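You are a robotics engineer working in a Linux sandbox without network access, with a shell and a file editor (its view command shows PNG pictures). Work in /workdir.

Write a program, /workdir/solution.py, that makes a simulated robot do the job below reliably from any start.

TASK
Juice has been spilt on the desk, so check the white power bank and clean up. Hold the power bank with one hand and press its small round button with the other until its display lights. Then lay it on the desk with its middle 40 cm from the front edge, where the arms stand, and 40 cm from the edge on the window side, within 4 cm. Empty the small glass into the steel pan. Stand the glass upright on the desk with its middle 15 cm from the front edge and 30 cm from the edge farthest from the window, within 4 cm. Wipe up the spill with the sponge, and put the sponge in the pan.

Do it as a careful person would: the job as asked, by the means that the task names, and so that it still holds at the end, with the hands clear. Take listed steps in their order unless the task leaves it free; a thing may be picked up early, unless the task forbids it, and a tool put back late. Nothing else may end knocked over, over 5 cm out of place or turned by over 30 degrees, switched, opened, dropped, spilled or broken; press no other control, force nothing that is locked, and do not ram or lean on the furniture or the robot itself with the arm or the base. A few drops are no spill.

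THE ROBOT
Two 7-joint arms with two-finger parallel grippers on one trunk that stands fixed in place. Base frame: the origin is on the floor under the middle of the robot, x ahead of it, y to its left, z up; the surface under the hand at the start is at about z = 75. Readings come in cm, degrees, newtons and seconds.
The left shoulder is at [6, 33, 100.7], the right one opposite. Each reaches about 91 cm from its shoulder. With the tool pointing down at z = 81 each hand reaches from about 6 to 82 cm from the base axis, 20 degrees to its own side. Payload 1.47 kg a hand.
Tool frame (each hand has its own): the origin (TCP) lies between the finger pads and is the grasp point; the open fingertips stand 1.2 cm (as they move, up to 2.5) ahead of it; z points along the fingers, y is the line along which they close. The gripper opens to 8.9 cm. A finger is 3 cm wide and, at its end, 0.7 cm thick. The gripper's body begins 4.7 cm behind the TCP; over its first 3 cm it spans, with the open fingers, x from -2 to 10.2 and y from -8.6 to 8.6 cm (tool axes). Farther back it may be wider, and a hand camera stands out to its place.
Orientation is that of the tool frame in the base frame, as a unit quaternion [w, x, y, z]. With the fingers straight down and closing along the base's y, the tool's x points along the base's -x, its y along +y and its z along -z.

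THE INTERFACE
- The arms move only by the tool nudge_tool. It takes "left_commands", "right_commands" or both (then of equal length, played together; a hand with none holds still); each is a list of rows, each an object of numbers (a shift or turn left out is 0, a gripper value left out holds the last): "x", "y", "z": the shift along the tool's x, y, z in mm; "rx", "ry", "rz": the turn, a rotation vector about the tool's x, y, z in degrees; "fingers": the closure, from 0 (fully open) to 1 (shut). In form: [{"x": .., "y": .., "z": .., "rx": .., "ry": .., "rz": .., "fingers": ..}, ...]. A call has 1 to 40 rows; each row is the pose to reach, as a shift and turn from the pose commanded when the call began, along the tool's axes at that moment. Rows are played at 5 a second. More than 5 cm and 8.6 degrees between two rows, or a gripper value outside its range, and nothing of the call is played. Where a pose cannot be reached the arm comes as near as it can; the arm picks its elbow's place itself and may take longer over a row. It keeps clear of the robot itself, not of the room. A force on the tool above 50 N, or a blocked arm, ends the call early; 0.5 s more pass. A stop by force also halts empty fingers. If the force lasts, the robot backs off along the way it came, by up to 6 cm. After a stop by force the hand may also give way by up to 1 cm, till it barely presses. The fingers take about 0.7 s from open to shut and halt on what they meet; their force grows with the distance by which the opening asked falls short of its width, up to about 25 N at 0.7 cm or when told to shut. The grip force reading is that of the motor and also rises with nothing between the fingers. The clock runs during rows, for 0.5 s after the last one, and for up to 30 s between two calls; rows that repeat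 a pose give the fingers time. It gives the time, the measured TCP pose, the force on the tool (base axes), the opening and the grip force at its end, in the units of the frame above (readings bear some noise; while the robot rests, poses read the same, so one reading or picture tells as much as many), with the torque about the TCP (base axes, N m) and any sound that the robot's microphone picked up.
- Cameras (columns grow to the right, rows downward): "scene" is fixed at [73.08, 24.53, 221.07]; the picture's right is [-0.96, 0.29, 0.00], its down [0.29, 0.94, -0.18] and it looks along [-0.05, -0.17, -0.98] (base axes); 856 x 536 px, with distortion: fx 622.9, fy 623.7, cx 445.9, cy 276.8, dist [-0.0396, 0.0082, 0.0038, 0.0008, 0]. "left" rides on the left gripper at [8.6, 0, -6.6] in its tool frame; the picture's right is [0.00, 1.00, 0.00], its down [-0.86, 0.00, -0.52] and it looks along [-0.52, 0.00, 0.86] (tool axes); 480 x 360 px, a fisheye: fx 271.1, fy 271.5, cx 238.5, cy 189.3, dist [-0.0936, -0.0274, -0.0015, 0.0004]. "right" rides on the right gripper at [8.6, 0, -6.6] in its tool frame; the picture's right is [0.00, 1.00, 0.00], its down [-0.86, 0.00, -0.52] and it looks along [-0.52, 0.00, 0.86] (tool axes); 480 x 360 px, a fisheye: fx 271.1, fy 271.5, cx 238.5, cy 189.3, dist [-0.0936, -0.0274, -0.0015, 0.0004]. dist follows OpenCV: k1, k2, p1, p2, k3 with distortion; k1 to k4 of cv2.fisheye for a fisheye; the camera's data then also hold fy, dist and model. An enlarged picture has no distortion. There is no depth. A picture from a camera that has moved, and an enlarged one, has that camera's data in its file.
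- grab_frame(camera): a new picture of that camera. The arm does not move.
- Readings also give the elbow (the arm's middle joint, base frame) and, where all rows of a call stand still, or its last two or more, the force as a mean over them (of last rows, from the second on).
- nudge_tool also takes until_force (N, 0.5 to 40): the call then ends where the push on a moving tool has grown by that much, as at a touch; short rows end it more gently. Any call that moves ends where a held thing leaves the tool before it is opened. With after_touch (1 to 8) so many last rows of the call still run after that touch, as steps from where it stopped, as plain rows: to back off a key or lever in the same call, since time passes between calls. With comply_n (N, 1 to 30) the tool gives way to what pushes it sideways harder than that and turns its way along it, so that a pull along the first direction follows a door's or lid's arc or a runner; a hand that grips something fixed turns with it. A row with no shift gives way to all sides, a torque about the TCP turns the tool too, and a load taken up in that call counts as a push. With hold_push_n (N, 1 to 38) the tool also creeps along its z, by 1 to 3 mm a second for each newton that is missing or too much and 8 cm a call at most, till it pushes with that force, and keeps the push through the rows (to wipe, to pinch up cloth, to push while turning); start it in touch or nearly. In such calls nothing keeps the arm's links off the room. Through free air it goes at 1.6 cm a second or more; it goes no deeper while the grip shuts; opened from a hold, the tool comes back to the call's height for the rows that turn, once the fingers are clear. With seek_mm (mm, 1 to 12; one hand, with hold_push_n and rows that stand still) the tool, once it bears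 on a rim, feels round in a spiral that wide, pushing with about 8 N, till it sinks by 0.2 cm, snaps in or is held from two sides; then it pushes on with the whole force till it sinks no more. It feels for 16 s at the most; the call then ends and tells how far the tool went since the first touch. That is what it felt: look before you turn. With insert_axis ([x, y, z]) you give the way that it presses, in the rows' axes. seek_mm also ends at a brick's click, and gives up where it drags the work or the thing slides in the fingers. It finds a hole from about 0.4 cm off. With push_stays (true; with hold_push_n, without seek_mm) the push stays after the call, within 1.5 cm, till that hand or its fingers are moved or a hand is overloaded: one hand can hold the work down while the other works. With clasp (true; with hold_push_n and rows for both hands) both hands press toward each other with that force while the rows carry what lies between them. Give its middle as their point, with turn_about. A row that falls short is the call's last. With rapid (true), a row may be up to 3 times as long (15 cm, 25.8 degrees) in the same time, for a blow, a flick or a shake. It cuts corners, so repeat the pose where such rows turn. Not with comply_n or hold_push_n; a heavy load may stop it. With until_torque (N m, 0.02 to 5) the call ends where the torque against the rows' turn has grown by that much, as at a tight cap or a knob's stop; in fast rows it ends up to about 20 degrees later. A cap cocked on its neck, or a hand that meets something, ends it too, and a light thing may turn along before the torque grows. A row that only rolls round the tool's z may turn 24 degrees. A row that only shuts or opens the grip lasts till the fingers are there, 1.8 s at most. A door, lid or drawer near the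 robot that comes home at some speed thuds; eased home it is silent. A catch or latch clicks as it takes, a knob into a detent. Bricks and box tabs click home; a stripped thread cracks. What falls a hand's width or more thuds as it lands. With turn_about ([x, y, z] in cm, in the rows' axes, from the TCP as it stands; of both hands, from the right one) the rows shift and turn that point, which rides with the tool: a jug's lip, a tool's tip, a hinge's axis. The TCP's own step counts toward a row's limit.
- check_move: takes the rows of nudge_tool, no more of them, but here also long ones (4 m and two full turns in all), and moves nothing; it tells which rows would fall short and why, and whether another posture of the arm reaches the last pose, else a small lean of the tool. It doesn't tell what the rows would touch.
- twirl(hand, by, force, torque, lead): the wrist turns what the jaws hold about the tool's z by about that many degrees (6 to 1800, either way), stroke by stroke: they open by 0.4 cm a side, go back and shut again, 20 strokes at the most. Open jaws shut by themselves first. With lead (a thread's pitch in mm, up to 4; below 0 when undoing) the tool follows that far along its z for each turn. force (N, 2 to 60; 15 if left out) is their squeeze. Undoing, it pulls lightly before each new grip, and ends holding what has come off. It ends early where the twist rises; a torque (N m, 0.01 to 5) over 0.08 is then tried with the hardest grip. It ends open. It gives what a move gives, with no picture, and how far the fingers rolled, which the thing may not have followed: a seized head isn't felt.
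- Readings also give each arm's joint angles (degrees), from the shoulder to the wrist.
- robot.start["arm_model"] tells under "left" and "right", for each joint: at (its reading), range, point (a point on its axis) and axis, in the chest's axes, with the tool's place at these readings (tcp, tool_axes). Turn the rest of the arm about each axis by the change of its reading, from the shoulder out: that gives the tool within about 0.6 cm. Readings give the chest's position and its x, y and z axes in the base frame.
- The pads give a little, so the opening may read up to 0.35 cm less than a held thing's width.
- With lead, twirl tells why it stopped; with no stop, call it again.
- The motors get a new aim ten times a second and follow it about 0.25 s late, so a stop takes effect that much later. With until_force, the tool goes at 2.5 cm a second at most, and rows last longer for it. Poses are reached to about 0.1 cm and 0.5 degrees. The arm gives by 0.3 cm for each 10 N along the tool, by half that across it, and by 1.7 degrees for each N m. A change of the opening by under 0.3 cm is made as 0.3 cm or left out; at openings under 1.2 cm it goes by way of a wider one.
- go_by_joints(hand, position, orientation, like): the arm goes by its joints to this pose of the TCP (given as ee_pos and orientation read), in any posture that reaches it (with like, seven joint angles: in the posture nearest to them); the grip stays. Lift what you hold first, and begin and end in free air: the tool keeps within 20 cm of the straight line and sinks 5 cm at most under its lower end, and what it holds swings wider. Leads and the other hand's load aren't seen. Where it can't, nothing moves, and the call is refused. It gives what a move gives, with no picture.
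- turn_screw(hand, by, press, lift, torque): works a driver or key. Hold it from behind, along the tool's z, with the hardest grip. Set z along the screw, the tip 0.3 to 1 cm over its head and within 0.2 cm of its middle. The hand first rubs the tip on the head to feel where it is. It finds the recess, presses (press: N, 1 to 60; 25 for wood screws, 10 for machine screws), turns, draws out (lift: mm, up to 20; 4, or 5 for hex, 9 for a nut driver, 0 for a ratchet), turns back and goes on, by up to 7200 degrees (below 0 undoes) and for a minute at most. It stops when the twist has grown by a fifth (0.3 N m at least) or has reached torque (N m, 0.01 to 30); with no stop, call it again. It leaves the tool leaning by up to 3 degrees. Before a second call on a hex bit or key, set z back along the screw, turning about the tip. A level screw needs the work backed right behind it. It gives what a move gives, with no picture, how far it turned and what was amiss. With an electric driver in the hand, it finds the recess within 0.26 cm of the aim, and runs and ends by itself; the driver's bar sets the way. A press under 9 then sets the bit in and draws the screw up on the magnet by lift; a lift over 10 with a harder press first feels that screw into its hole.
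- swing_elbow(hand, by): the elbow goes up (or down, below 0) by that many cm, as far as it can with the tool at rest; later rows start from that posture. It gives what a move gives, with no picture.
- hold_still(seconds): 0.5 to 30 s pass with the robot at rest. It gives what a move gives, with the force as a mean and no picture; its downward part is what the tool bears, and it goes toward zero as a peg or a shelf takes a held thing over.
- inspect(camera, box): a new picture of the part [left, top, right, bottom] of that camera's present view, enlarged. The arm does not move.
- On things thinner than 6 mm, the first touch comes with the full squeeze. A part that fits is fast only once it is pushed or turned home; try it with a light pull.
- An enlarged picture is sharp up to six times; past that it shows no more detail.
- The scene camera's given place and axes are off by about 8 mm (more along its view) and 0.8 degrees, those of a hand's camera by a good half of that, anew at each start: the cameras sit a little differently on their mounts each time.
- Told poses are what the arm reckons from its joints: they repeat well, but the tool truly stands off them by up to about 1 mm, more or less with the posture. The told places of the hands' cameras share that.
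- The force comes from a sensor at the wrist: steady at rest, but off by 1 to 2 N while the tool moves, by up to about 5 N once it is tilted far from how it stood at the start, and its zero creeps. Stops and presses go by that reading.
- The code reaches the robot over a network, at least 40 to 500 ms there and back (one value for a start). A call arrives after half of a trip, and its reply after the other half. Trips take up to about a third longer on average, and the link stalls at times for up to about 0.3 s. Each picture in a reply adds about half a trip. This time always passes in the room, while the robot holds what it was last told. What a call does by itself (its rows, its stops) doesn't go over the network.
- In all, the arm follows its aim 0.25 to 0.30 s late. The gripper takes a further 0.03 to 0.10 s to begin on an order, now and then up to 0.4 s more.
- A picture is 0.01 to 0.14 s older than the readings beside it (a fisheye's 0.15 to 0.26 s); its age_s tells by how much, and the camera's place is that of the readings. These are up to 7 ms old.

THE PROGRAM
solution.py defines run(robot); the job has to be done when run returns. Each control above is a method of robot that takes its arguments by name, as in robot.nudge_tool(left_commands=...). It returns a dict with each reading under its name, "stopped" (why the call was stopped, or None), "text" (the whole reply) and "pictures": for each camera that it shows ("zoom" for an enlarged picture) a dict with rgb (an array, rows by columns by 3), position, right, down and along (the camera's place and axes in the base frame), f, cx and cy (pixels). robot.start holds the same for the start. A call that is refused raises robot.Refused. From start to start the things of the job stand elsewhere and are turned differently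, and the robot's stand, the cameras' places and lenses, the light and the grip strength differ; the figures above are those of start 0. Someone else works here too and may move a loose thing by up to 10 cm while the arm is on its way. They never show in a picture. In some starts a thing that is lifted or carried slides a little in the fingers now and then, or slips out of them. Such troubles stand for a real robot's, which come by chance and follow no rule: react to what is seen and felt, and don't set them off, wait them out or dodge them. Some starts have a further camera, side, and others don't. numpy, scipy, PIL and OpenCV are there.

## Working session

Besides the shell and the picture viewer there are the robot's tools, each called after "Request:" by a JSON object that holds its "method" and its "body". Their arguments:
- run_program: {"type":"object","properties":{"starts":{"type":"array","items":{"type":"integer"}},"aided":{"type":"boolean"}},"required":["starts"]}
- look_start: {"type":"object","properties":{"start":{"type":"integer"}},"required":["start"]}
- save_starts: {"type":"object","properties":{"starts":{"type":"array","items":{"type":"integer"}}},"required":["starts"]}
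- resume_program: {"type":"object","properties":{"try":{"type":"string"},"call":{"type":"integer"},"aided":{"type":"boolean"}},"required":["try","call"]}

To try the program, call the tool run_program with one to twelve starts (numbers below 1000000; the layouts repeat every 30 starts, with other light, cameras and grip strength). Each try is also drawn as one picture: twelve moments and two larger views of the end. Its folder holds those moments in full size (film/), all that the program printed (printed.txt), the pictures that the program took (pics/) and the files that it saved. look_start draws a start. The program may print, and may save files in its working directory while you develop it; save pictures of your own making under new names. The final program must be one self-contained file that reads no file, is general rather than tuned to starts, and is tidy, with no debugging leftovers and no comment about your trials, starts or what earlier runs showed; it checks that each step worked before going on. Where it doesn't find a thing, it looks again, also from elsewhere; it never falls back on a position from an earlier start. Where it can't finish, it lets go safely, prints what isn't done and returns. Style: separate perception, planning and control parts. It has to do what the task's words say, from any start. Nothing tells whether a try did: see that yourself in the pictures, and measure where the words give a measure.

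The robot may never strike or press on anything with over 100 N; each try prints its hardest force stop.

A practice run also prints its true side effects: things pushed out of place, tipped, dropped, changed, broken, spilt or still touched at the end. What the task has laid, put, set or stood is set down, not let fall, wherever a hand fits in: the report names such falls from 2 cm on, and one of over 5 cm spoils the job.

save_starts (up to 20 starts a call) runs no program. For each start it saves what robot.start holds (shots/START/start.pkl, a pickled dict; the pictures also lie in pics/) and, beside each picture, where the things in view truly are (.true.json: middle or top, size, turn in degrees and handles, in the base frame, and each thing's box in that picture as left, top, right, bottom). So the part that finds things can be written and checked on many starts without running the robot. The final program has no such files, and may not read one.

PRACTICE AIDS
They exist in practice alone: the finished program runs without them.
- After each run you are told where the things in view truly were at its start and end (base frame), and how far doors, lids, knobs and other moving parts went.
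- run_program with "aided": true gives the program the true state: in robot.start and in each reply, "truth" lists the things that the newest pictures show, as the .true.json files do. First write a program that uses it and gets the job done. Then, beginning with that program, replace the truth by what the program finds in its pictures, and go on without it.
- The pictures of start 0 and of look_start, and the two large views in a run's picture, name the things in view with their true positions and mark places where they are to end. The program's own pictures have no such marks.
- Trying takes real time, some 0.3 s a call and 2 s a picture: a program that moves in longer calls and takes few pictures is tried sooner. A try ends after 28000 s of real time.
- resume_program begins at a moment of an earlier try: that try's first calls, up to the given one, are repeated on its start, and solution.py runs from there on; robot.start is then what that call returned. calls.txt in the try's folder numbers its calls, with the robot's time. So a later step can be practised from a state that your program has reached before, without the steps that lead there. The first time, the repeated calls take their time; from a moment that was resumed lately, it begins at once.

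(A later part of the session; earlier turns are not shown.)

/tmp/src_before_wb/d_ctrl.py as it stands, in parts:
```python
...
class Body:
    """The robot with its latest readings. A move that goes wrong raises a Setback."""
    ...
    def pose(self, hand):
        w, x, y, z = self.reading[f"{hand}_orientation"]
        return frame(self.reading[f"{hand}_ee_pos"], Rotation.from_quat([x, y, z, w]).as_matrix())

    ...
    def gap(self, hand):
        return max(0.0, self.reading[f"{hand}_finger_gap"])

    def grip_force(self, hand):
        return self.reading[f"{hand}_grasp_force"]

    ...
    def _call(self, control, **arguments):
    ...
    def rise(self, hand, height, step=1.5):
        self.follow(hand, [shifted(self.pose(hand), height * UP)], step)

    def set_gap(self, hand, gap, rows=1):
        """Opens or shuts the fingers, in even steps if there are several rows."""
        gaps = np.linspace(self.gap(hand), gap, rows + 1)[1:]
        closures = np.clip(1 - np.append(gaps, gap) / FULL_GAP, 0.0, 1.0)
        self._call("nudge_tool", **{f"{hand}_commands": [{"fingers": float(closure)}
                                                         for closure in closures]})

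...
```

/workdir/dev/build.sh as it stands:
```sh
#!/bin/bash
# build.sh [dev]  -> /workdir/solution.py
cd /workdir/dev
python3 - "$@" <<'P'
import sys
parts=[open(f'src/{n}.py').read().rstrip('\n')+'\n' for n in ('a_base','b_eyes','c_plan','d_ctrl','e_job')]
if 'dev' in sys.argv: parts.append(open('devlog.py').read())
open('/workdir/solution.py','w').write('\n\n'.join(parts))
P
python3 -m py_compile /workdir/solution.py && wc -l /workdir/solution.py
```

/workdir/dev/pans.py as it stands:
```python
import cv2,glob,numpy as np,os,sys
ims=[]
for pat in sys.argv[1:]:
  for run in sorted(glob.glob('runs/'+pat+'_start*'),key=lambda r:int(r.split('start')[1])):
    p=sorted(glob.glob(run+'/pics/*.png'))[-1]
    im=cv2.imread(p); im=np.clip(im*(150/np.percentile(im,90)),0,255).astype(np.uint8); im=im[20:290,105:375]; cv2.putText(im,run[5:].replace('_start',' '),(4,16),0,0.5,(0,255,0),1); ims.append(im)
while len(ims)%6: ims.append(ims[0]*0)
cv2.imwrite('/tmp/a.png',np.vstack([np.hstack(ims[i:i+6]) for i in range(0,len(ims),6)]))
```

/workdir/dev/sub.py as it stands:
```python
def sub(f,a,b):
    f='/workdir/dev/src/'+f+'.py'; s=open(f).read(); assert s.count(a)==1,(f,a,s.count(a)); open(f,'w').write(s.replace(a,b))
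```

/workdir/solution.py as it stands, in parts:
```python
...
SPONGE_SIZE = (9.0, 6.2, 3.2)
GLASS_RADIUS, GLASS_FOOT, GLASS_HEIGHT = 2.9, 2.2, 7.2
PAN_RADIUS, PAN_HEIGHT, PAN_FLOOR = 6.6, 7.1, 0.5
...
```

View /tmp/a.png

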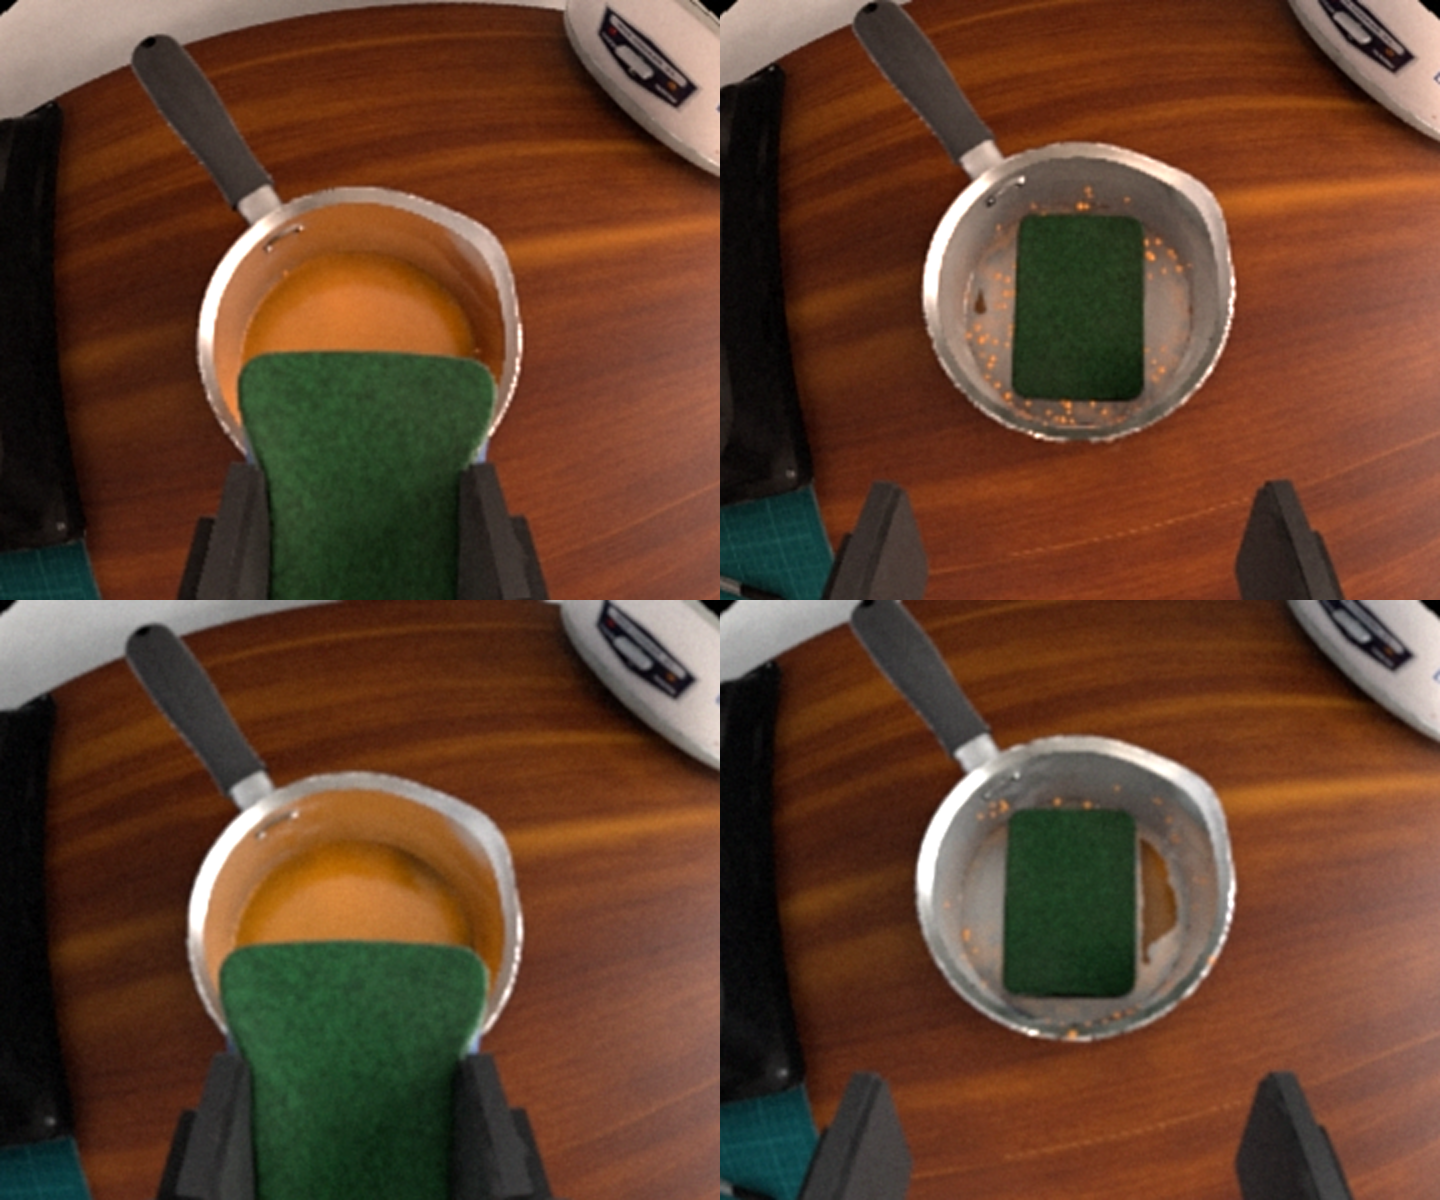

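```bash
cd /workdir/dev; ./build.sh; awk 'length>100' ../solution.py; python3 - <<'E'
import ast,re,collections
src=open('/workdir/solution.py').read(); tree=ast.parse(src)
words=collections.Counter(re.findall(r'[A-Za-z_]\w*',src))
names=set()
for n in ast.walk(tree):
    if isinstance(n,(ast.FunctionDef,ast.ClassDef)): names.add(n.name)
    if isinstance(n,ast.Name) and isinstance(n.ctx,ast.Store): names.add(n.id)
    if isinstance(n,ast.Attribute) and isinstance(n.ctx,ast.Store): names.add(n.attr)
    if isinstance(n,ast.arg): names.add(n.arg)
    if isinstance(n,ast.alias): names.add((n.asname or n.name).split('.')[0])
print('used once:',sorted(n for n in names if words[n]==1))
for f in ast.walk(tree):
    if isinstance(f,ast.FunctionDef):
        st={n.id for n in ast.walk(f) if isinstance(n,ast.Name) and isinstance(n.ctx,ast.Store)}|{a.arg for a in f.args.args}
        ld={n.id for n in ast.walk(f) if isinstance(n,ast.Name) and isinstance(n.ctx,ast.Load)}
        u=[x for x in st-ld if not x.startswith('_') and x!='self']
        if u: print('unused in',f.name,u)
E
grep -n -i "truth\|open(\|pickle\|debug\|trial\|todo\|start [0-9]\|layout" ../solution.py; grep -n "print(" ../solution.py
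```

```text
1742 /workdir/solution.py
used once: ['GLASS_FOOT', '_hand']
431:            trials = poses[:, None] @ moves
433:            scores = self.scores(view, trials.reshape(-1, 4, 4), reach, 4.0).reshape(len(poses), -1)
434:            poses = trials[np.arange(len(poses)), scores.argmax(1)]
518:            trials = best + step * (np.indices([2 * count + 1] * 3).reshape(3, -1).T - count)
520:                                                  - (trials @ view.axes)[:, None]), axis=1)
522:            best = trials[np.nanargmax(rims - 0.3 * faces)]
1445:            print(f"Looking with the other hand: {setback}.")
1703:                print(f"While clearing up: {setback}.")
1714:            print(f"While setting down: {setback}.")
1723:                print(f"Setback: {setback}.")
1738:        print(f"Not done: {'; '.join(undone)}." if undone else "The job is done.")
```

```bash
cd /workdir/dev; python3 - <<'E'
from sub import sub
sub('a_base','GLASS_RADIUS, GLASS_FOOT, GLASS_HEIGHT = 2.9, 2.2, 7.2','GLASS_RADIUS, GLASS_HEIGHT = 2.9, 7.2')
s=open('src/b_eyes.py').read().replace('trials','moved'); open('src/b_eyes.py','w').write(s)
E
grep -n "moved" src/b_eyes.py; grep -n GLASS_FOOT *.py src/*.py | grep -v solution_run; sed -i 's/moved = best + step/shifts = best + step/; s/- (moved @ view.axes)/- (shifts @ view.axes)/; s/best = moved\[/best = shifts[/' src/b_eyes.py; ./build.sh; awk 'length>100' ../solution.py; sed -n '/^class Mount/,/^def find_edge/p' ../solution.py; python3 replay.py '023_start57' plain; cp ../solution.py solution_final_candidate.py; md5sum ../solution.py
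```

```text
103:            moved = poses[:, None] @ moves
105:            scores = self.scores(view, moved.reshape(-1, 4, 4), reach, 4.0).reshape(len(poses), -1)
106:            poses = moved[np.arange(len(poses)), scores.argmax(1)]
190:            moved = best + step * (np.indices([2 * count + 1] * 3).reshape(3, -1).T - count)
192:                                                  - (moved @ view.axes)[:, None]), axis=1)
194:            best = moved[np.nanargmax(rims - 0.3 * faces)]
1742 /workdir/solution.py
class Mount:
    """How a hand's camera really sits, and how it tints. Both are told by the open fingers:
    they are grey, and their edges stay put from picture to picture, unlike the room's."""

    def __init__(self):
        self.edges, self.greys = [], []
        self.correction, self.tint = np.zeros((2, 3))
        pad = box_marks([0.05, -0.83, FULL_GAP / 2], 2.9, 3.85, 0.4, (6, 8))
        back = line_marks([1.5, -1.7, 5.33], [1.5, 0.6, 5.33], 8)
        face = box_marks([0.05, -0.83, FULL_GAP / 2], 1.2, 2.4, 0.2, (2, 3))
        self.rims, self.faces = (np.vstack([marks[:, [0, 2, 1]] * [1, side, 1] for side in (-1, 1)])
                                 for marks in (np.vstack([pad, back]), face))

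    def learn(self, picture, tool):
        view = View(picture)
        logs = cv2.GaussianBlur(np.log(picture["rgb"].astype(np.float32) + 8), (0, 0), 1.5)
        slopes = np.sqrt((np.array(np.gradient(logs, axis=(0, 1))) ** 2).sum((0, 3)))
        self.edges.append(np.tanh(slopes / 0.08))
        view.cues["edge"] = np.mean(self.edges, axis=0)
        best = np.zeros(3)
        for step, count in ((0.12, 12), (0.03, 4)):
            shifts = best + step * (np.indices([2 * count + 1] * 3).reshape(3, -1).T - count)
            rims, faces = (np.nanmean(view.sample("edge", transform(tool, points)
                                                  - (shifts @ view.axes)[:, None]), axis=1)
                           for points in (self.rims, self.faces))
            best = shifts[np.nanargmax(rims - 0.3 * faces)]
        faces = transform(tool, self.faces) - best @ view.axes
        self.greys.append([np.nanmedian(view.sample(cue, faces)) for cue in ("warm", "yellow")])
        warm, yellow = np.median(self.greys, axis=0)
        self.correction, self.tint = best, np.array([warm - yellow, 0.0, -yellow])


def find_edge(views, length, poses):
57 plain: clutter [1610, 114] unseen []
plain {'goalerr': np.float64(0.76), 'err_bank': 0.31, 'err_pan': 0.27, 'err_glass': 0.17, 'err_sponge': 0.28}
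9e3e38f4ecb3a9c5e242de3616b2a92d  ../solution.py
```

Request:
{"method": "run_program", "body": {"starts": [420,421,422,423,424,425,426,427,428,429]}}

```text
start 420: the program ran to its end; ended at 284 s after 127 calls; force stops 0; side effects: none; picture: runs/024_start420/film.png
truly, at the start (base frame, cm): power bank middle [36.5, -22.0, 76.2], turned 42.0 degrees; repair desk top [72.2, 0.0, 75.0], turned -90.0 degrees; small glass middle [68.8, 25.1, 78.6], turned -127.0 degrees; milk pan middle [65.9, 5.2, 79.9], turned 31.0 degrees; sponge middle [41.7, 7.4, 76.6]; spare pan top [59.3, 1.7, 75.5], turned 31.0 degrees
truly, at the end (base frame, cm): power bank middle [69.3, -20.6, 76.2], turned -121.0 degrees; power bank button middle [73.4, -16.5, 77.5], slid to -0.0 (shut 0.0, open 0.1); repair desk top [72.2, 0.0, 75.0], turned -90.0 degrees; small glass middle [44.7, 29.6, 78.6], turned -97.0 degrees; milk pan middle [65.9, 5.2, 79.9], turned 31.0 degrees; sponge middle [59.5, 1.6, 77.1]; spare pan top [59.3, 1.7, 75.5], turned 31.0 degrees
truly, parts that move: power bank button slides from 0 (shut) to 1 (open) mm: -0 at the start, -0 to 0.4 on the way, -0 at the end; lid latch turns from 0 (shut) to 60 (open) degrees: -0 at the start, -0 to -0 on the way, -0 at the end; cook lever slides from 0 (shut) to 12 (open) mm: -0 at the start, -0 to -0 on the way, -0 at the end; rice cooker lid turns from 0 (shut) to 93 (open) degrees: -0 at the start, -0 to -0 on the way, -0 at the end; pen button slides from 0 (shut) to 5 (open) mm: -0 at the start, -0 to -0 on the way, -0 at the end
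The job is done.

start 421: the program ran to its end; ended at 253 s after 129 calls; force stops 0; side effects: none; picture: runs/024_start421/film.png
truly, at the start (base frame, cm): power bank middle [42.4, -41.0, 76.2], turned -160.0 degrees; repair desk top [72.2, 0.0, 75.0], turned -90.0 degrees; small glass middle [33.9, 27.0, 78.6], turned 1.0 degrees; milk pan middle [81.9, 13.1, 79.9], turned -5.0 degrees; sponge middle [33.9, 10.8, 76.6]; spare pan top [74.5, 14.1, 75.5], turned -5.0 degrees
truly, at the end (base frame, cm): power bank middle [69.3, -20.9, 76.2], turned -149.0 degrees; power bank button middle [74.8, -19.2, 77.5], slid to -0.0 (shut 0.0, open 0.1); repair desk top [72.2, 0.0, 75.0], turned -90.0 degrees; small glass middle [44.5, 29.8, 78.6], turned -44.0 degrees; milk pan middle [81.9, 13.1, 79.9], turned -5.0 degrees; sponge middle [74.7, 13.9, 77.1]; spare pan top [74.5, 14.1, 75.5], turned -5.0 degrees
truly, parts that move: power bank button slides from 0 (shut) to 1 (open) mm: -0 at the start, -0 to 0.2 on the way, -0 at the end; lid latch turns from 0 (shut) to 60 (open) degrees: -0 at the start, -0 to -0 on the way, -0 at the end; cook lever slides from 0 (shut) to 12 (open) mm: -0 at the start, -0 to -0 on the way, -0 at the end; rice cooker lid turns from 0 (shut) to 93 (open) degrees: -0 at the start, -0 to -0 on the way, -0 at the end; pen button slides from 0 (shut) to 5 (open) mm: -0 at the start, -0 to -0 on the way, -0 at the end
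The job is done.

start 422: the program ran to its end; ended at 265 s after 136 calls; force stops 0; side effects: none; picture: runs/024_start422/film.png
truly, at the start (base frame, cm): power bank middle [45.3, -38.0, 76.2], turned 45.0 degrees; repair desk top [77.2, 0.0, 75.0], turned -90.0 degrees; small glass middle [39.7, 47.4, 78.6], turned -23.0 degrees; milk pan middle [63.2, 9.1, 79.9], turned 90.0 degrees; sponge middle [42.2, 17.5, 76.6]; spare pan top [62.8, 1.6, 75.5], turned 90.0 degrees
truly, at the end (base frame, cm): power bank middle [74.4, -20.5, 76.2], turned -135.0 degrees; power bank button middle [79.4, -17.4, 77.5], slid to -0.0 (shut 0.0, open 0.1); repair desk top [77.2, 0.0, 75.0], turned -90.0 degrees; small glass middle [49.4, 29.8, 78.6], turned -22.0 degrees; milk pan middle [63.2, 9.1, 79.9], turned 90.0 degrees; sponge middle [62.7, 1.5, 77.1]; spare pan top [62.8, 1.6, 75.5], turned 90.0 degrees
truly, parts that move: power bank button slides from 0 (shut) to 1 (open) mm: -0 at the start, -0 to 0.2 on the way, -0 at the end; lid latch turns from 0 (shut) to 60 (open) degrees: -0 at the start, -0 to -0 on the way, -0 at the end; cook lever slides from 0 (shut) to 12 (open) mm: -0 at the start, -0 to -0 on the way, -0 at the end; rice cooker lid turns from 0 (shut) to 93 (open) degrees: -0 at the start, -0 to -0 on the way, -0 at the end; pen button slides from 0 (shut) to 5 (open) mm: -0 at the start, -0 to -0 on the way, -0 at the end
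The job is done.

start 423: the program ran to its end; ended at 271 s after 135 calls; force stops 0; side effects: none; picture: runs/024_start423/film.png
truly, at the start (base frame, cm): power bank middle [46.0, -39.6, 76.2], turned 178.0 degrees; repair desk top [82.2, 0.0, 75.0], turned -90.0 degrees; small glass middle [44.9, 31.0, 78.6], turned -178.0 degrees; milk pan middle [95.6, 11.7, 79.9], turned 42.0 degrees; sponge middle [65.1, -4.6, 76.6]; spare pan top [89.8, 7.0, 75.5], turned 42.0 degrees
truly, at the end (base frame, cm): power bank middle [79.7, -20.5, 76.2], turned -134.0 degrees; power bank button middle [84.6, -17.4, 77.5], slid to -0.0 (shut 0.0, open 0.1); repair desk top [82.2, 0.0, 75.0], turned -90.0 degrees; small glass middle [54.5, 29.8, 78.6], turned -179.0 degrees; milk pan middle [95.6, 11.7, 79.9], turned 42.0 degrees; sponge middle [89.9, 7.2, 77.1]; spare pan top [89.8, 7.0, 75.5], turned 42.0 degrees
truly, parts that move: power bank button slides from 0 (shut) to 1 (open) mm: -0 at the start, -0 to 0.6 on the way, -0 at the end; lid latch turns from 0 (shut) to 60 (open) degrees: -0 at the start, -0 to -0 on the way, -0 at the end; cook lever slides from 0 (shut) to 12 (open) mm: -0 at the start, -0 to -0 on the way, -0 at the end; rice cooker lid turns from 0 (shut) to 93 (open) degrees: -0 at the start, -0 to -0 on the way, -0 at the end; pen button slides from 0 (shut) to 5 (open) mm: -0 at the start, -0 to -0 on the way, -0 at the end
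The job is done.

start 424: the program ran to its end; ended at 304 s after 132 calls; force stops 0; side effects: none; picture: runs/024_start424/film.png
truly, at the start (base frame, cm): power bank middle [59.8, -16.6, 76.2], turned 8.0 degrees; power bank button middle [54.1, -16.0, 77.5], slid to -0.0 (shut 0.0, open 0.1); repair desk top [77.2, 0.0, 75.0], turned -90.0 degrees; small glass middle [56.5, 17.4, 78.6], turned 154.0 degrees; milk pan middle [96.9, 16.7, 79.9], turned 22.0 degrees; sponge middle [39.8, 27.6, 76.6]; spare pan top [89.8, 14.2, 75.5], turned 22.0 degrees
truly, at the end (base frame, cm): power bank middle [74.0, -20.3, 76.2], turned -120.0 degrees; power bank button middle [78.0, -16.1, 77.5], slid to -0.0 (shut 0.0, open 0.1); repair desk top [77.2, 0.0, 75.0], turned -90.0 degrees; small glass middle [49.4, 29.8, 78.6], turned -71.0 degrees; milk pan middle [96.8, 16.7, 79.9], turned 23.0 degrees; sponge middle [89.2, 14.2, 77.1]; spare pan top [89.8, 14.2, 75.5], turned 23.0 degrees
truly, parts that move: power bank button slides from 0 (shut) to 1 (open) mm: -0 at the start, -0 to 0.5 on the way, -0 at the end; lid latch turns from 0 (shut) to 60 (open) degrees: -0 at the start, -0 to -0 on the way, -0 at the end; cook lever slides from 0 (shut) to 12 (open) mm: -0 at the start, -0 to -0 on the way, -0 at the end; rice cooker lid turns from 0 (shut) to 93 (open) degrees: -0 at the start, -0 to -0 on the way, -0 at the end; pen button slides from 0 (shut) to 5 (open) mm: -0 at the start, -0 to -0 on the way, -0 at the end
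The job is done.

start 425: the program ran to its end; ended at 271 s after 129 calls; force stops 0; side effects: none; picture: runs/024_start425/film.png
truly, at the start (base frame, cm): power bank middle [50.8, -42.5, 76.2], turned -144.0 degrees; power bank button middle [56.2, -40.4, 77.5], slid to -0.0 (shut 0.0, open 0.1); repair desk top [77.2, -5.0, 75.0], turned -90.0 degrees; small glass middle [54.5, 13.9, 78.6], turned 32.0 degrees; milk pan middle [91.4, 6.2, 79.9], turned 14.0 degrees; sponge middle [47.5, 2.7, 76.6]; spare pan top [84.0, 4.7, 75.5], turned 14.0 degrees
truly, at the end (base frame, cm): power bank middle [74.4, -25.5, 76.2], turned -134.0 degrees; power bank button middle [79.4, -22.4, 77.5], slid to -0.0 (shut 0.0, open 0.1); repair desk top [77.2, -5.0, 75.0], turned -90.0 degrees; small glass middle [49.6, 24.8, 78.6], turned 47.0 degrees; milk pan middle [91.4, 6.2, 79.9], turned 14.0 degrees; sponge middle [84.4, 4.7, 77.1]; spare pan top [84.0, 4.7, 75.5], turned 14.0 degrees
truly, parts that move: power bank button slides from 0 (shut) to 1 (open) mm: -0 at the start, -0 to 0.4 on the way, -0 at the end; lid latch turns from 0 (shut) to 60 (open) degrees: -0 at the start, -0 to -0 on the way, -0 at the end; cook lever slides from 0 (shut) to 12 (open) mm: -0 at the start, -0 to -0 on the way, -0 at the end; rice cooker lid turns from 0 (shut) to 93 (open) degrees: -0 at the start, -0 to -0 on the way, -0 at the end; pen button slides from 0 (shut) to 5 (open) mm: -0 at the start, -0 to -0 on the way, -0 at the end
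The job is done.

start 426: the program ran to its end; ended at 295 s after 131 calls; force stops 0; side effects: none; picture: runs/024_start426/film.png
truly, at the start (base frame, cm): power bank middle [60.5, -25.3, 76.2], turned 24.0 degrees; power bank button middle [54.8, -26.3, 77.5], slid to -0.0 (shut 0.0, open 0.1); repair desk top [82.2, -5.0, 75.0], turned -90.0 degrees; small glass middle [69.7, 43.9, 78.6], turned -25.0 degrees; milk pan middle [86.9, 4.3, 79.9], turned 27.0 degrees; sponge middle [51.9, 11.2, 76.6]; spare pan top [80.1, 1.2, 75.5], turned 27.0 degrees
truly, at the end (base frame, cm): power bank middle [79.4, -25.2, 76.2], turned -149.0 degrees; power bank button middle [85.0, -23.5, 77.5], slid to -0.0 (shut 0.0, open 0.1); repair desk top [82.2, -5.0, 75.0], turned -90.0 degrees; small glass middle [55.0, 24.5, 78.6], turned -24.0 degrees; milk pan middle [86.9, 4.3, 79.9], turned 27.0 degrees; sponge middle [80.5, 2.3, 77.1]; spare pan top [80.1, 1.2, 75.5], turned 27.0 degrees
truly, parts that move: power bank button slides from 0 (shut) to 1 (open) mm: -0 at the start, -0 to 0.5 on the way, -0 at the end; lid latch turns from 0 (shut) to 60 (open) degrees: -0 at the start, -0 to -0 on the way, -0 at the end; cook lever slides from 0 (shut) to 12 (open) mm: -0 at the start, -0 to -0 on the way, -0 at the end; rice cooker lid turns from 0 (shut) to 93 (open) degrees: -0 at the start, -0 to -0 on the way, -0 at the end; pen button slides from 0 (shut) to 5 (open) mm: -0 at the start, -0 to -0 on the way, -0 at the end
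The job is done.

start 427: the program ran to its end; ended at 300 s after 158 calls; force stops 0; side effects: none; picture: runs/024_start427/film.png
truly, at the start (base frame, cm): power bank middle [48.5, -40.3, 76.2], turned -12.0 degrees; power bank button middle [43.3, -37.8, 77.5], slid to -0.0 (shut 0.0, open 0.1); repair desk top [77.2, 5.0, 75.0], turned -90.0 degrees; small glass middle [39.6, 34.2, 78.6], turned 50.0 degrees; milk pan middle [88.4, 14.8, 79.9], turned 18.0 degrees; sponge middle [63.5, 2.6, 76.6]; spare pan top [81.2, 12.8, 75.5], turned 18.0 degrees
truly, at the end (base frame, cm): power bank middle [74.3, -15.1, 76.2], turned -121.0 degrees; power bank button middle [78.4, -10.9, 77.5], slid to -0.0 (shut 0.0, open 0.1); repair desk top [77.2, 5.0, 75.0], turned -90.0 degrees; small glass middle [49.5, 34.2, 78.6], turned -9.0 degrees; milk pan middle [88.4, 14.8, 79.9], turned 18.0 degrees; sponge middle [81.2, 12.6, 77.1]; spare pan top [81.2, 12.8, 75.5], turned 18.0 degrees
truly, parts that move: power bank button slides from 0 (shut) to 1 (open) mm: -0 at the start, -0 to 0.5 on the way, -0 at the end; lid latch turns from 0 (shut) to 60 (open) degrees: -0 at the start, -0 to -0 on the way, -0 at the end; rice cooker lid turns from 0 (shut) to 93 (open) degrees: -0 at the start, -0 to -0 on the way, -0 at the end; cook lever slides from 0 (shut) to 12 (open) mm: -0 at the start, -0 to -0 on the way, -0 at the end; pen button slides from 0 (shut) to 5 (open) mm: -0 at the start, -0 to -0 on the way, -0 at the end
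The job is done.

start 428: the program ran to its end; ended at 281 s after 131 calls; force stops 0; side effects: none; picture: runs/024_start428/film.png
truly, at the start (base frame, cm): power bank middle [47.0, -35.7, 76.2], turned 16.0 degrees; power bank button middle [41.2, -35.9, 77.5], slid to -0.0 (shut 0.0, open 0.1); repair desk top [77.2, 5.0, 75.0], turned -90.0 degrees; small glass middle [50.7, 53.1, 78.6], turned -112.0 degrees; milk pan middle [69.1, 19.6, 79.9], turned -52.0 degrees; sponge middle [42.5, 21.3, 76.6]; spare pan top [64.7, 25.7, 75.5], turned -52.0 degrees
truly, at the end (base frame, cm): power bank middle [74.4, -15.0, 76.2], turned -119.0 degrees; power bank button middle [78.4, -10.8, 77.5], slid to -0.0 (shut 0.0, open 0.1); repair desk top [77.2, 5.0, 75.0], turned -90.0 degrees; small glass middle [49.7, 34.8, 78.6], turned -167.0 degrees; milk pan middle [69.1, 19.6, 79.9], turned -52.0 degrees; sponge middle [64.8, 25.6, 77.1]; spare pan top [64.7, 25.7, 75.5], turned -52.0 degrees
truly, parts that move: power bank button slides from 0 (shut) to 1 (open) mm: -0 at the start, -0 to 0.5 on the way, -0 at the end; lid latch turns from 0 (shut) to 60 (open) degrees: -0 at the start, -0 to -0 on the way, -0 at the end; rice cooker lid turns from 0 (shut) to 93 (open) degrees: -0 at the start, -0 to -0 on the way, -0 at the end; cook lever slides from 0 (shut) to 12 (open) mm: -0 at the start, -0 to -0 on the way, -0 at the end; pen button slides from 0 (shut) to 5 (open) mm: -0 at the start, -0 to -0 on the way, -0 at the end
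The job is done.

start 429: the program ran to its end; ended at 244 s after 131 calls; force stops 0; side effects: none; picture: runs/024_start429/film.png
truly, at the start (base frame, cm): power bank middle [56.8, -28.6, 76.2], turned 87.0 degrees; repair desk top [77.2, 0.0, 75.0], turned -90.0 degrees; small glass middle [62.0, 30.4, 78.6], turned 97.0 degrees; milk pan middle [72.4, 14.2, 79.9], turned -168.0 degrees; sponge middle [66.3, -3.6, 76.6]; spare pan top [79.8, 15.4, 75.5], turned -168.0 degrees
truly, at the end (base frame, cm): power bank middle [74.6, -22.5, 76.2], turned -135.0 degrees; power bank button middle [79.5, -19.5, 77.5], slid to -0.0 (shut 0.0, open 0.1); repair desk top [77.2, 0.0, 75.0], turned -90.0 degrees; small glass middle [49.5, 29.5, 78.6], turned 97.0 degrees; milk pan middle [72.4, 14.2, 79.9], turned -168.0 degrees; sponge middle [79.9, 15.9, 77.1]; spare pan top [79.8, 15.4, 75.5], turned -168.0 degrees
truly, parts that move: power bank button slides from 0 (shut) to 1 (open) mm: -0 at the start, -0 to 0.5 on the way, -0 at the end; lid latch turns from 0 (shut) to 60 (open) degrees: -0 at the start, -0 to -0 on the way, -0 at the end; cook lever slides from 0 (shut) to 12 (open) mm: -0 at the start, -0 to -0 on the way, -0 at the end; rice cooker lid turns from 0 (shut) to 93 (open) degrees: -0 at the start, -0 to -0 on the way, -0 at the end; pen button slides from 0 (shut) to 5 (open) mm: -0 at the start, -0 to -0 on the way, -0 at the end
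The job is done.
```

```bash
cd /workdir; md5sum solution.py; python3 dev/pans.py 024; cp /tmp/a.png /tmp/pans.png; python3 dev/proof.py 024; cat runs/024_start*/printed.txt | sort | uniq -c
```

```text
9e3e38f4ecb3a9c5e242de3616b2a92d  solution.py
     10 The job is done.
```

View /tmp/a.png

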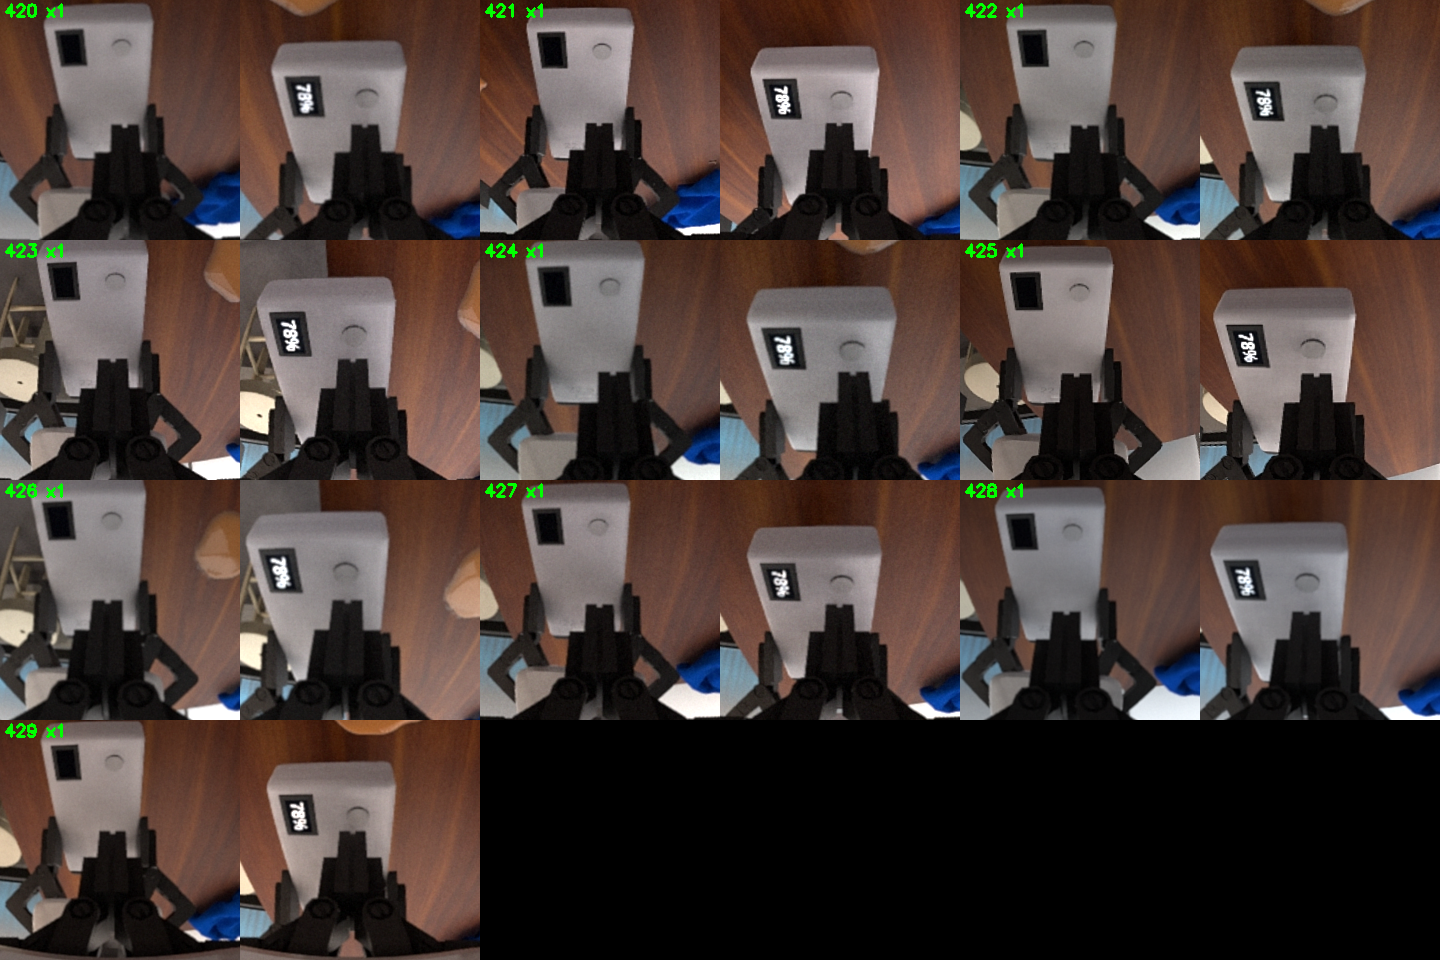

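View /tmp/b.png

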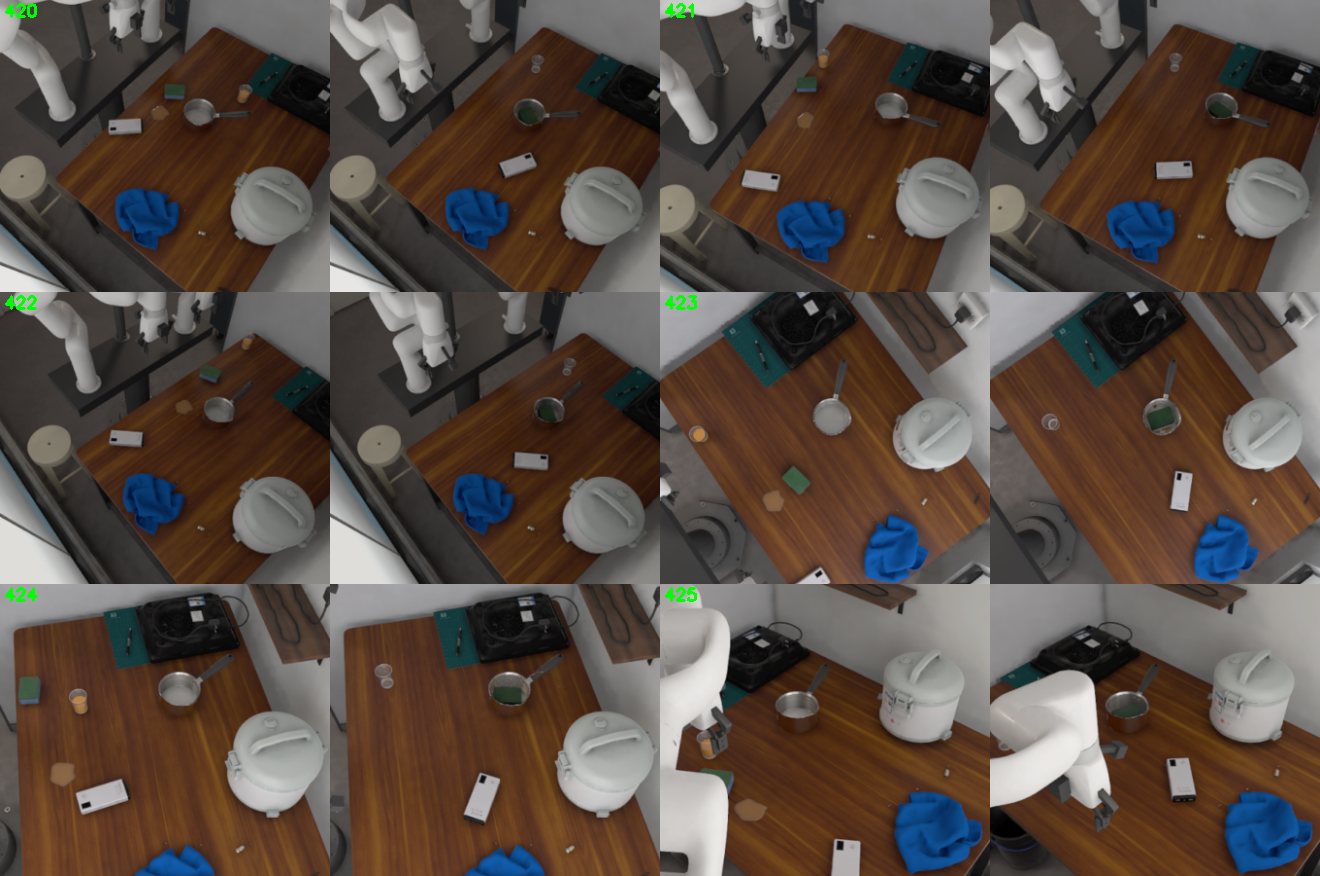

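View /tmp/c.png

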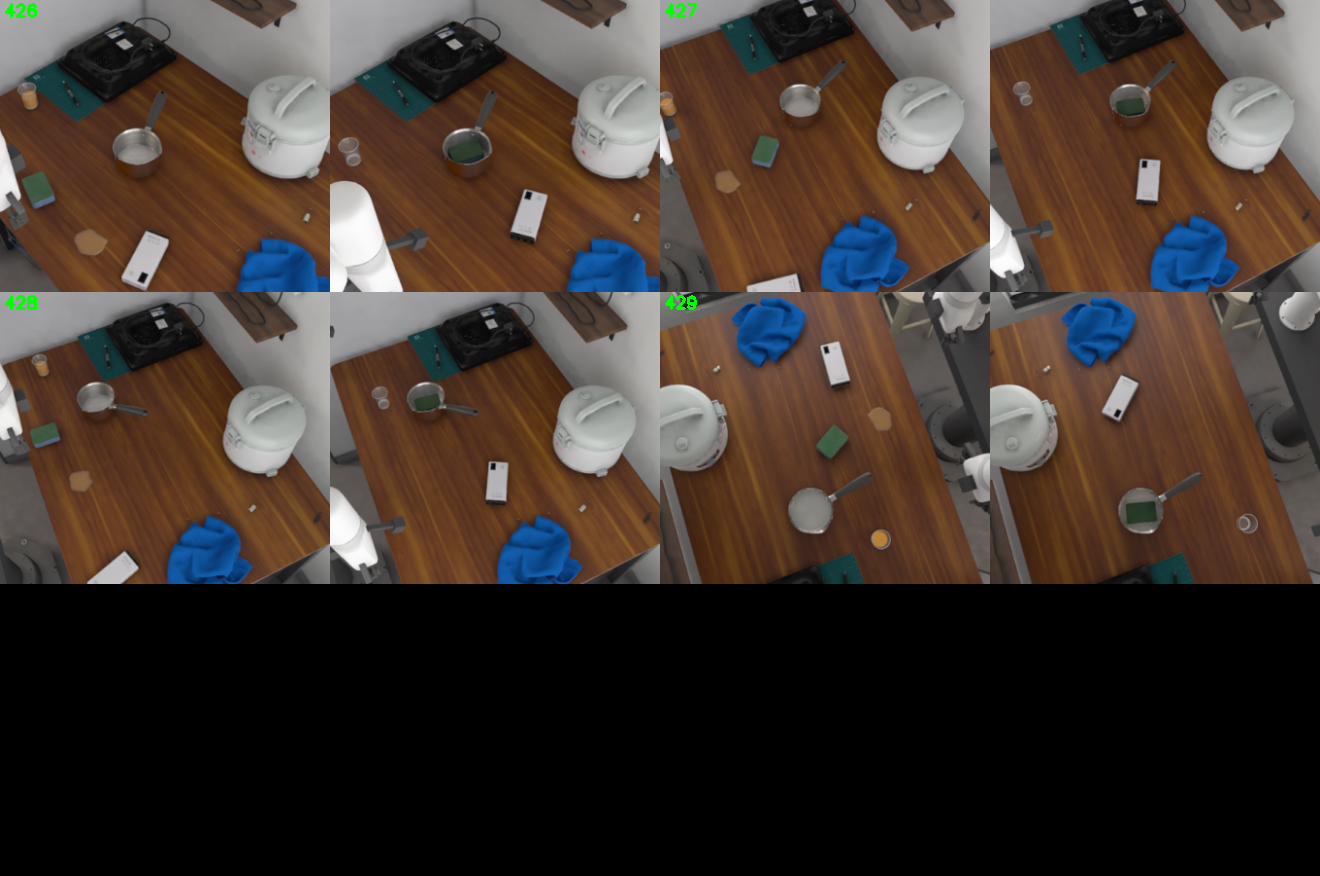

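View /tmp/pans.png

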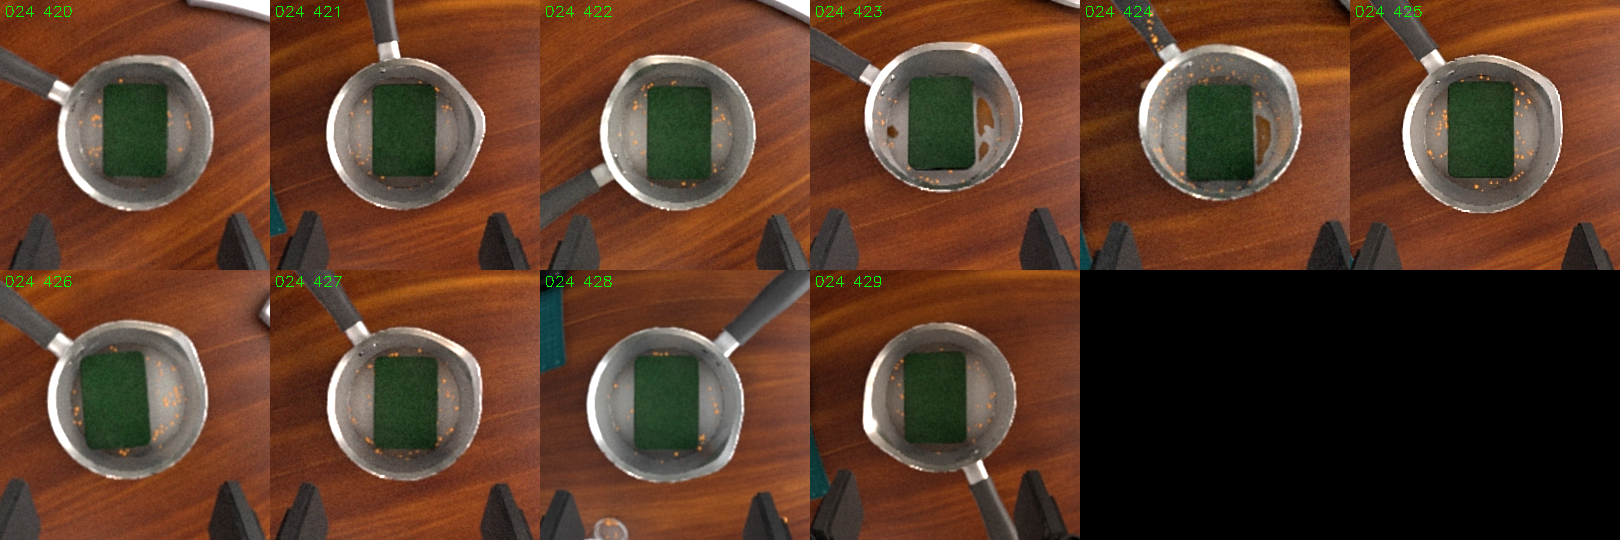

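```bash
cd /workdir; tail -32 runs/024_start424/calls.txt | cut -c1-150; cat dev/mk.sh; python3 - <<'E'
import cv2,glob,numpy as np
P=sorted(glob.glob('runs/024_start424/pics/*.png')); print(P[-6:])
ims=[]
for p in (P[-5],P[-4]):
    im=cv2.imread(p); im=np.clip(im*(150/np.percentile(im,90)),0,255).astype(np.uint8); ims.append(cv2.resize(im[0:300,60:420],None,fx=2,fy=2,interpolation=cv2.INTER_CUBIC))
cv2.imwrite('/tmp/a.png',np.hstack(ims))
E
```

```text
101 226.7 s nudge_tool
102 228.0 s nudge_tool
103 234.4 s nudge_tool
104 240.9 s nudge_tool
105 245.4 s nudge_tool
106 247.0 s nudge_tool
107 247.4 s check_move
108 250.4 s nudge_tool
109 253.1 s nudge_tool
110 253.5 s grab_frame
111 254.3 s check_move
112 257.3 s nudge_tool
113 260.2 s nudge_tool
114 261.5 s nudge_tool
115 261.9 s grab_frame
116 264.0 s nudge_tool
117 271.8 s nudge_tool
118 274.9 s nudge_tool
119 277.1 s nudge_tool
120 279.8 s nudge_tool
121 282.6 s nudge_tool
122 284.4 s go_by_joints
123 284.8 s grab_frame
124 287.8 s go_by_joints
125 290.9 s go_by_joints
126 291.3 s grab_frame
127 294.8 s go_by_joints
128 297.1 s go_by_joints
129 297.5 s grab_frame
130 300.4 s go_by_joints
131 300.8 s grab_frame
132 303.7 s go_by_joints
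#!/bin/bash
# mk.sh snippet.py : library + experiment
cd /workdir/dev; ./build.sh >/dev/null; cat $1 >> /workdir/solution.py
['runs/024_start424/pics/139_left.png', 'runs/024_start424/pics/145_left.png', 'runs/024_start424/pics/154_left.png', 'runs/024_start424/pics/158_right.png', 'runs/024_start424/pics/161_left.png', 'runs/024_start424/pics/163_left.png']
```

View /tmp/a.png

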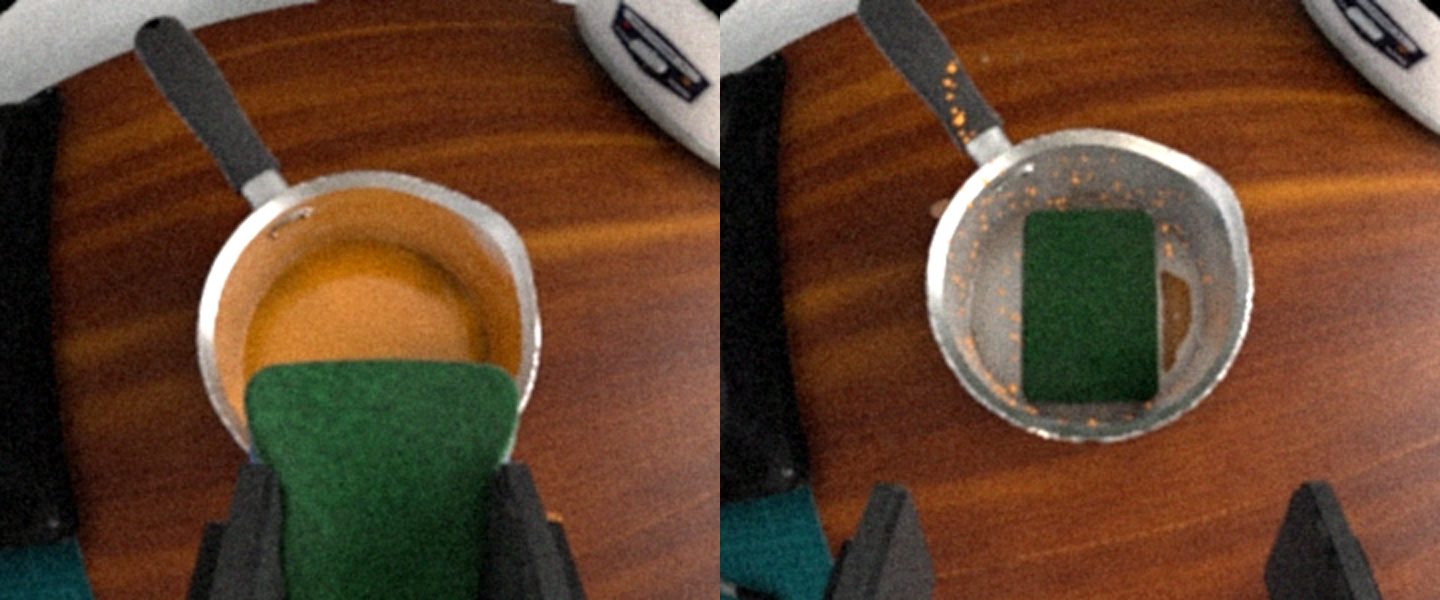

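```bash
cd /workdir/dev; cat > /tmp/x1.py <<'E'


def run(robot):
    b=Body(robot); h='left'
    def note(tag):
        r=b._call('grab_frame',camera=h); T={t['name']:t for t in r.get('truth') or []}
        s=T.get('sponge',{}); p=T.get('milk pan',{})
        print(tag,b.reading['left_ee_pos'],'gap',b.gap(h),b.grip_force(h),'F',b.reading['left_ft_force'],'sponge',s.get('centre'),[c[2] for c in s.get('corners',[])],'pan',p.get('centre'),p.get('yaw'))
    print(np.round(b.pose(h),2)); note('start')
    for g in (5.0,5.5,5.9,6.25,6.6):
        b.set_gap(h,g,rows=2); note(g)
    b.rise(h,1.6,step=0.3); note('risen')
    b.set_gap(h,7.8,rows=8); note('opened')
    b.rise(h,9,step=1.0); note('up')
E
./mk.sh /tmp/x1.py
```

```text
(no output)
```

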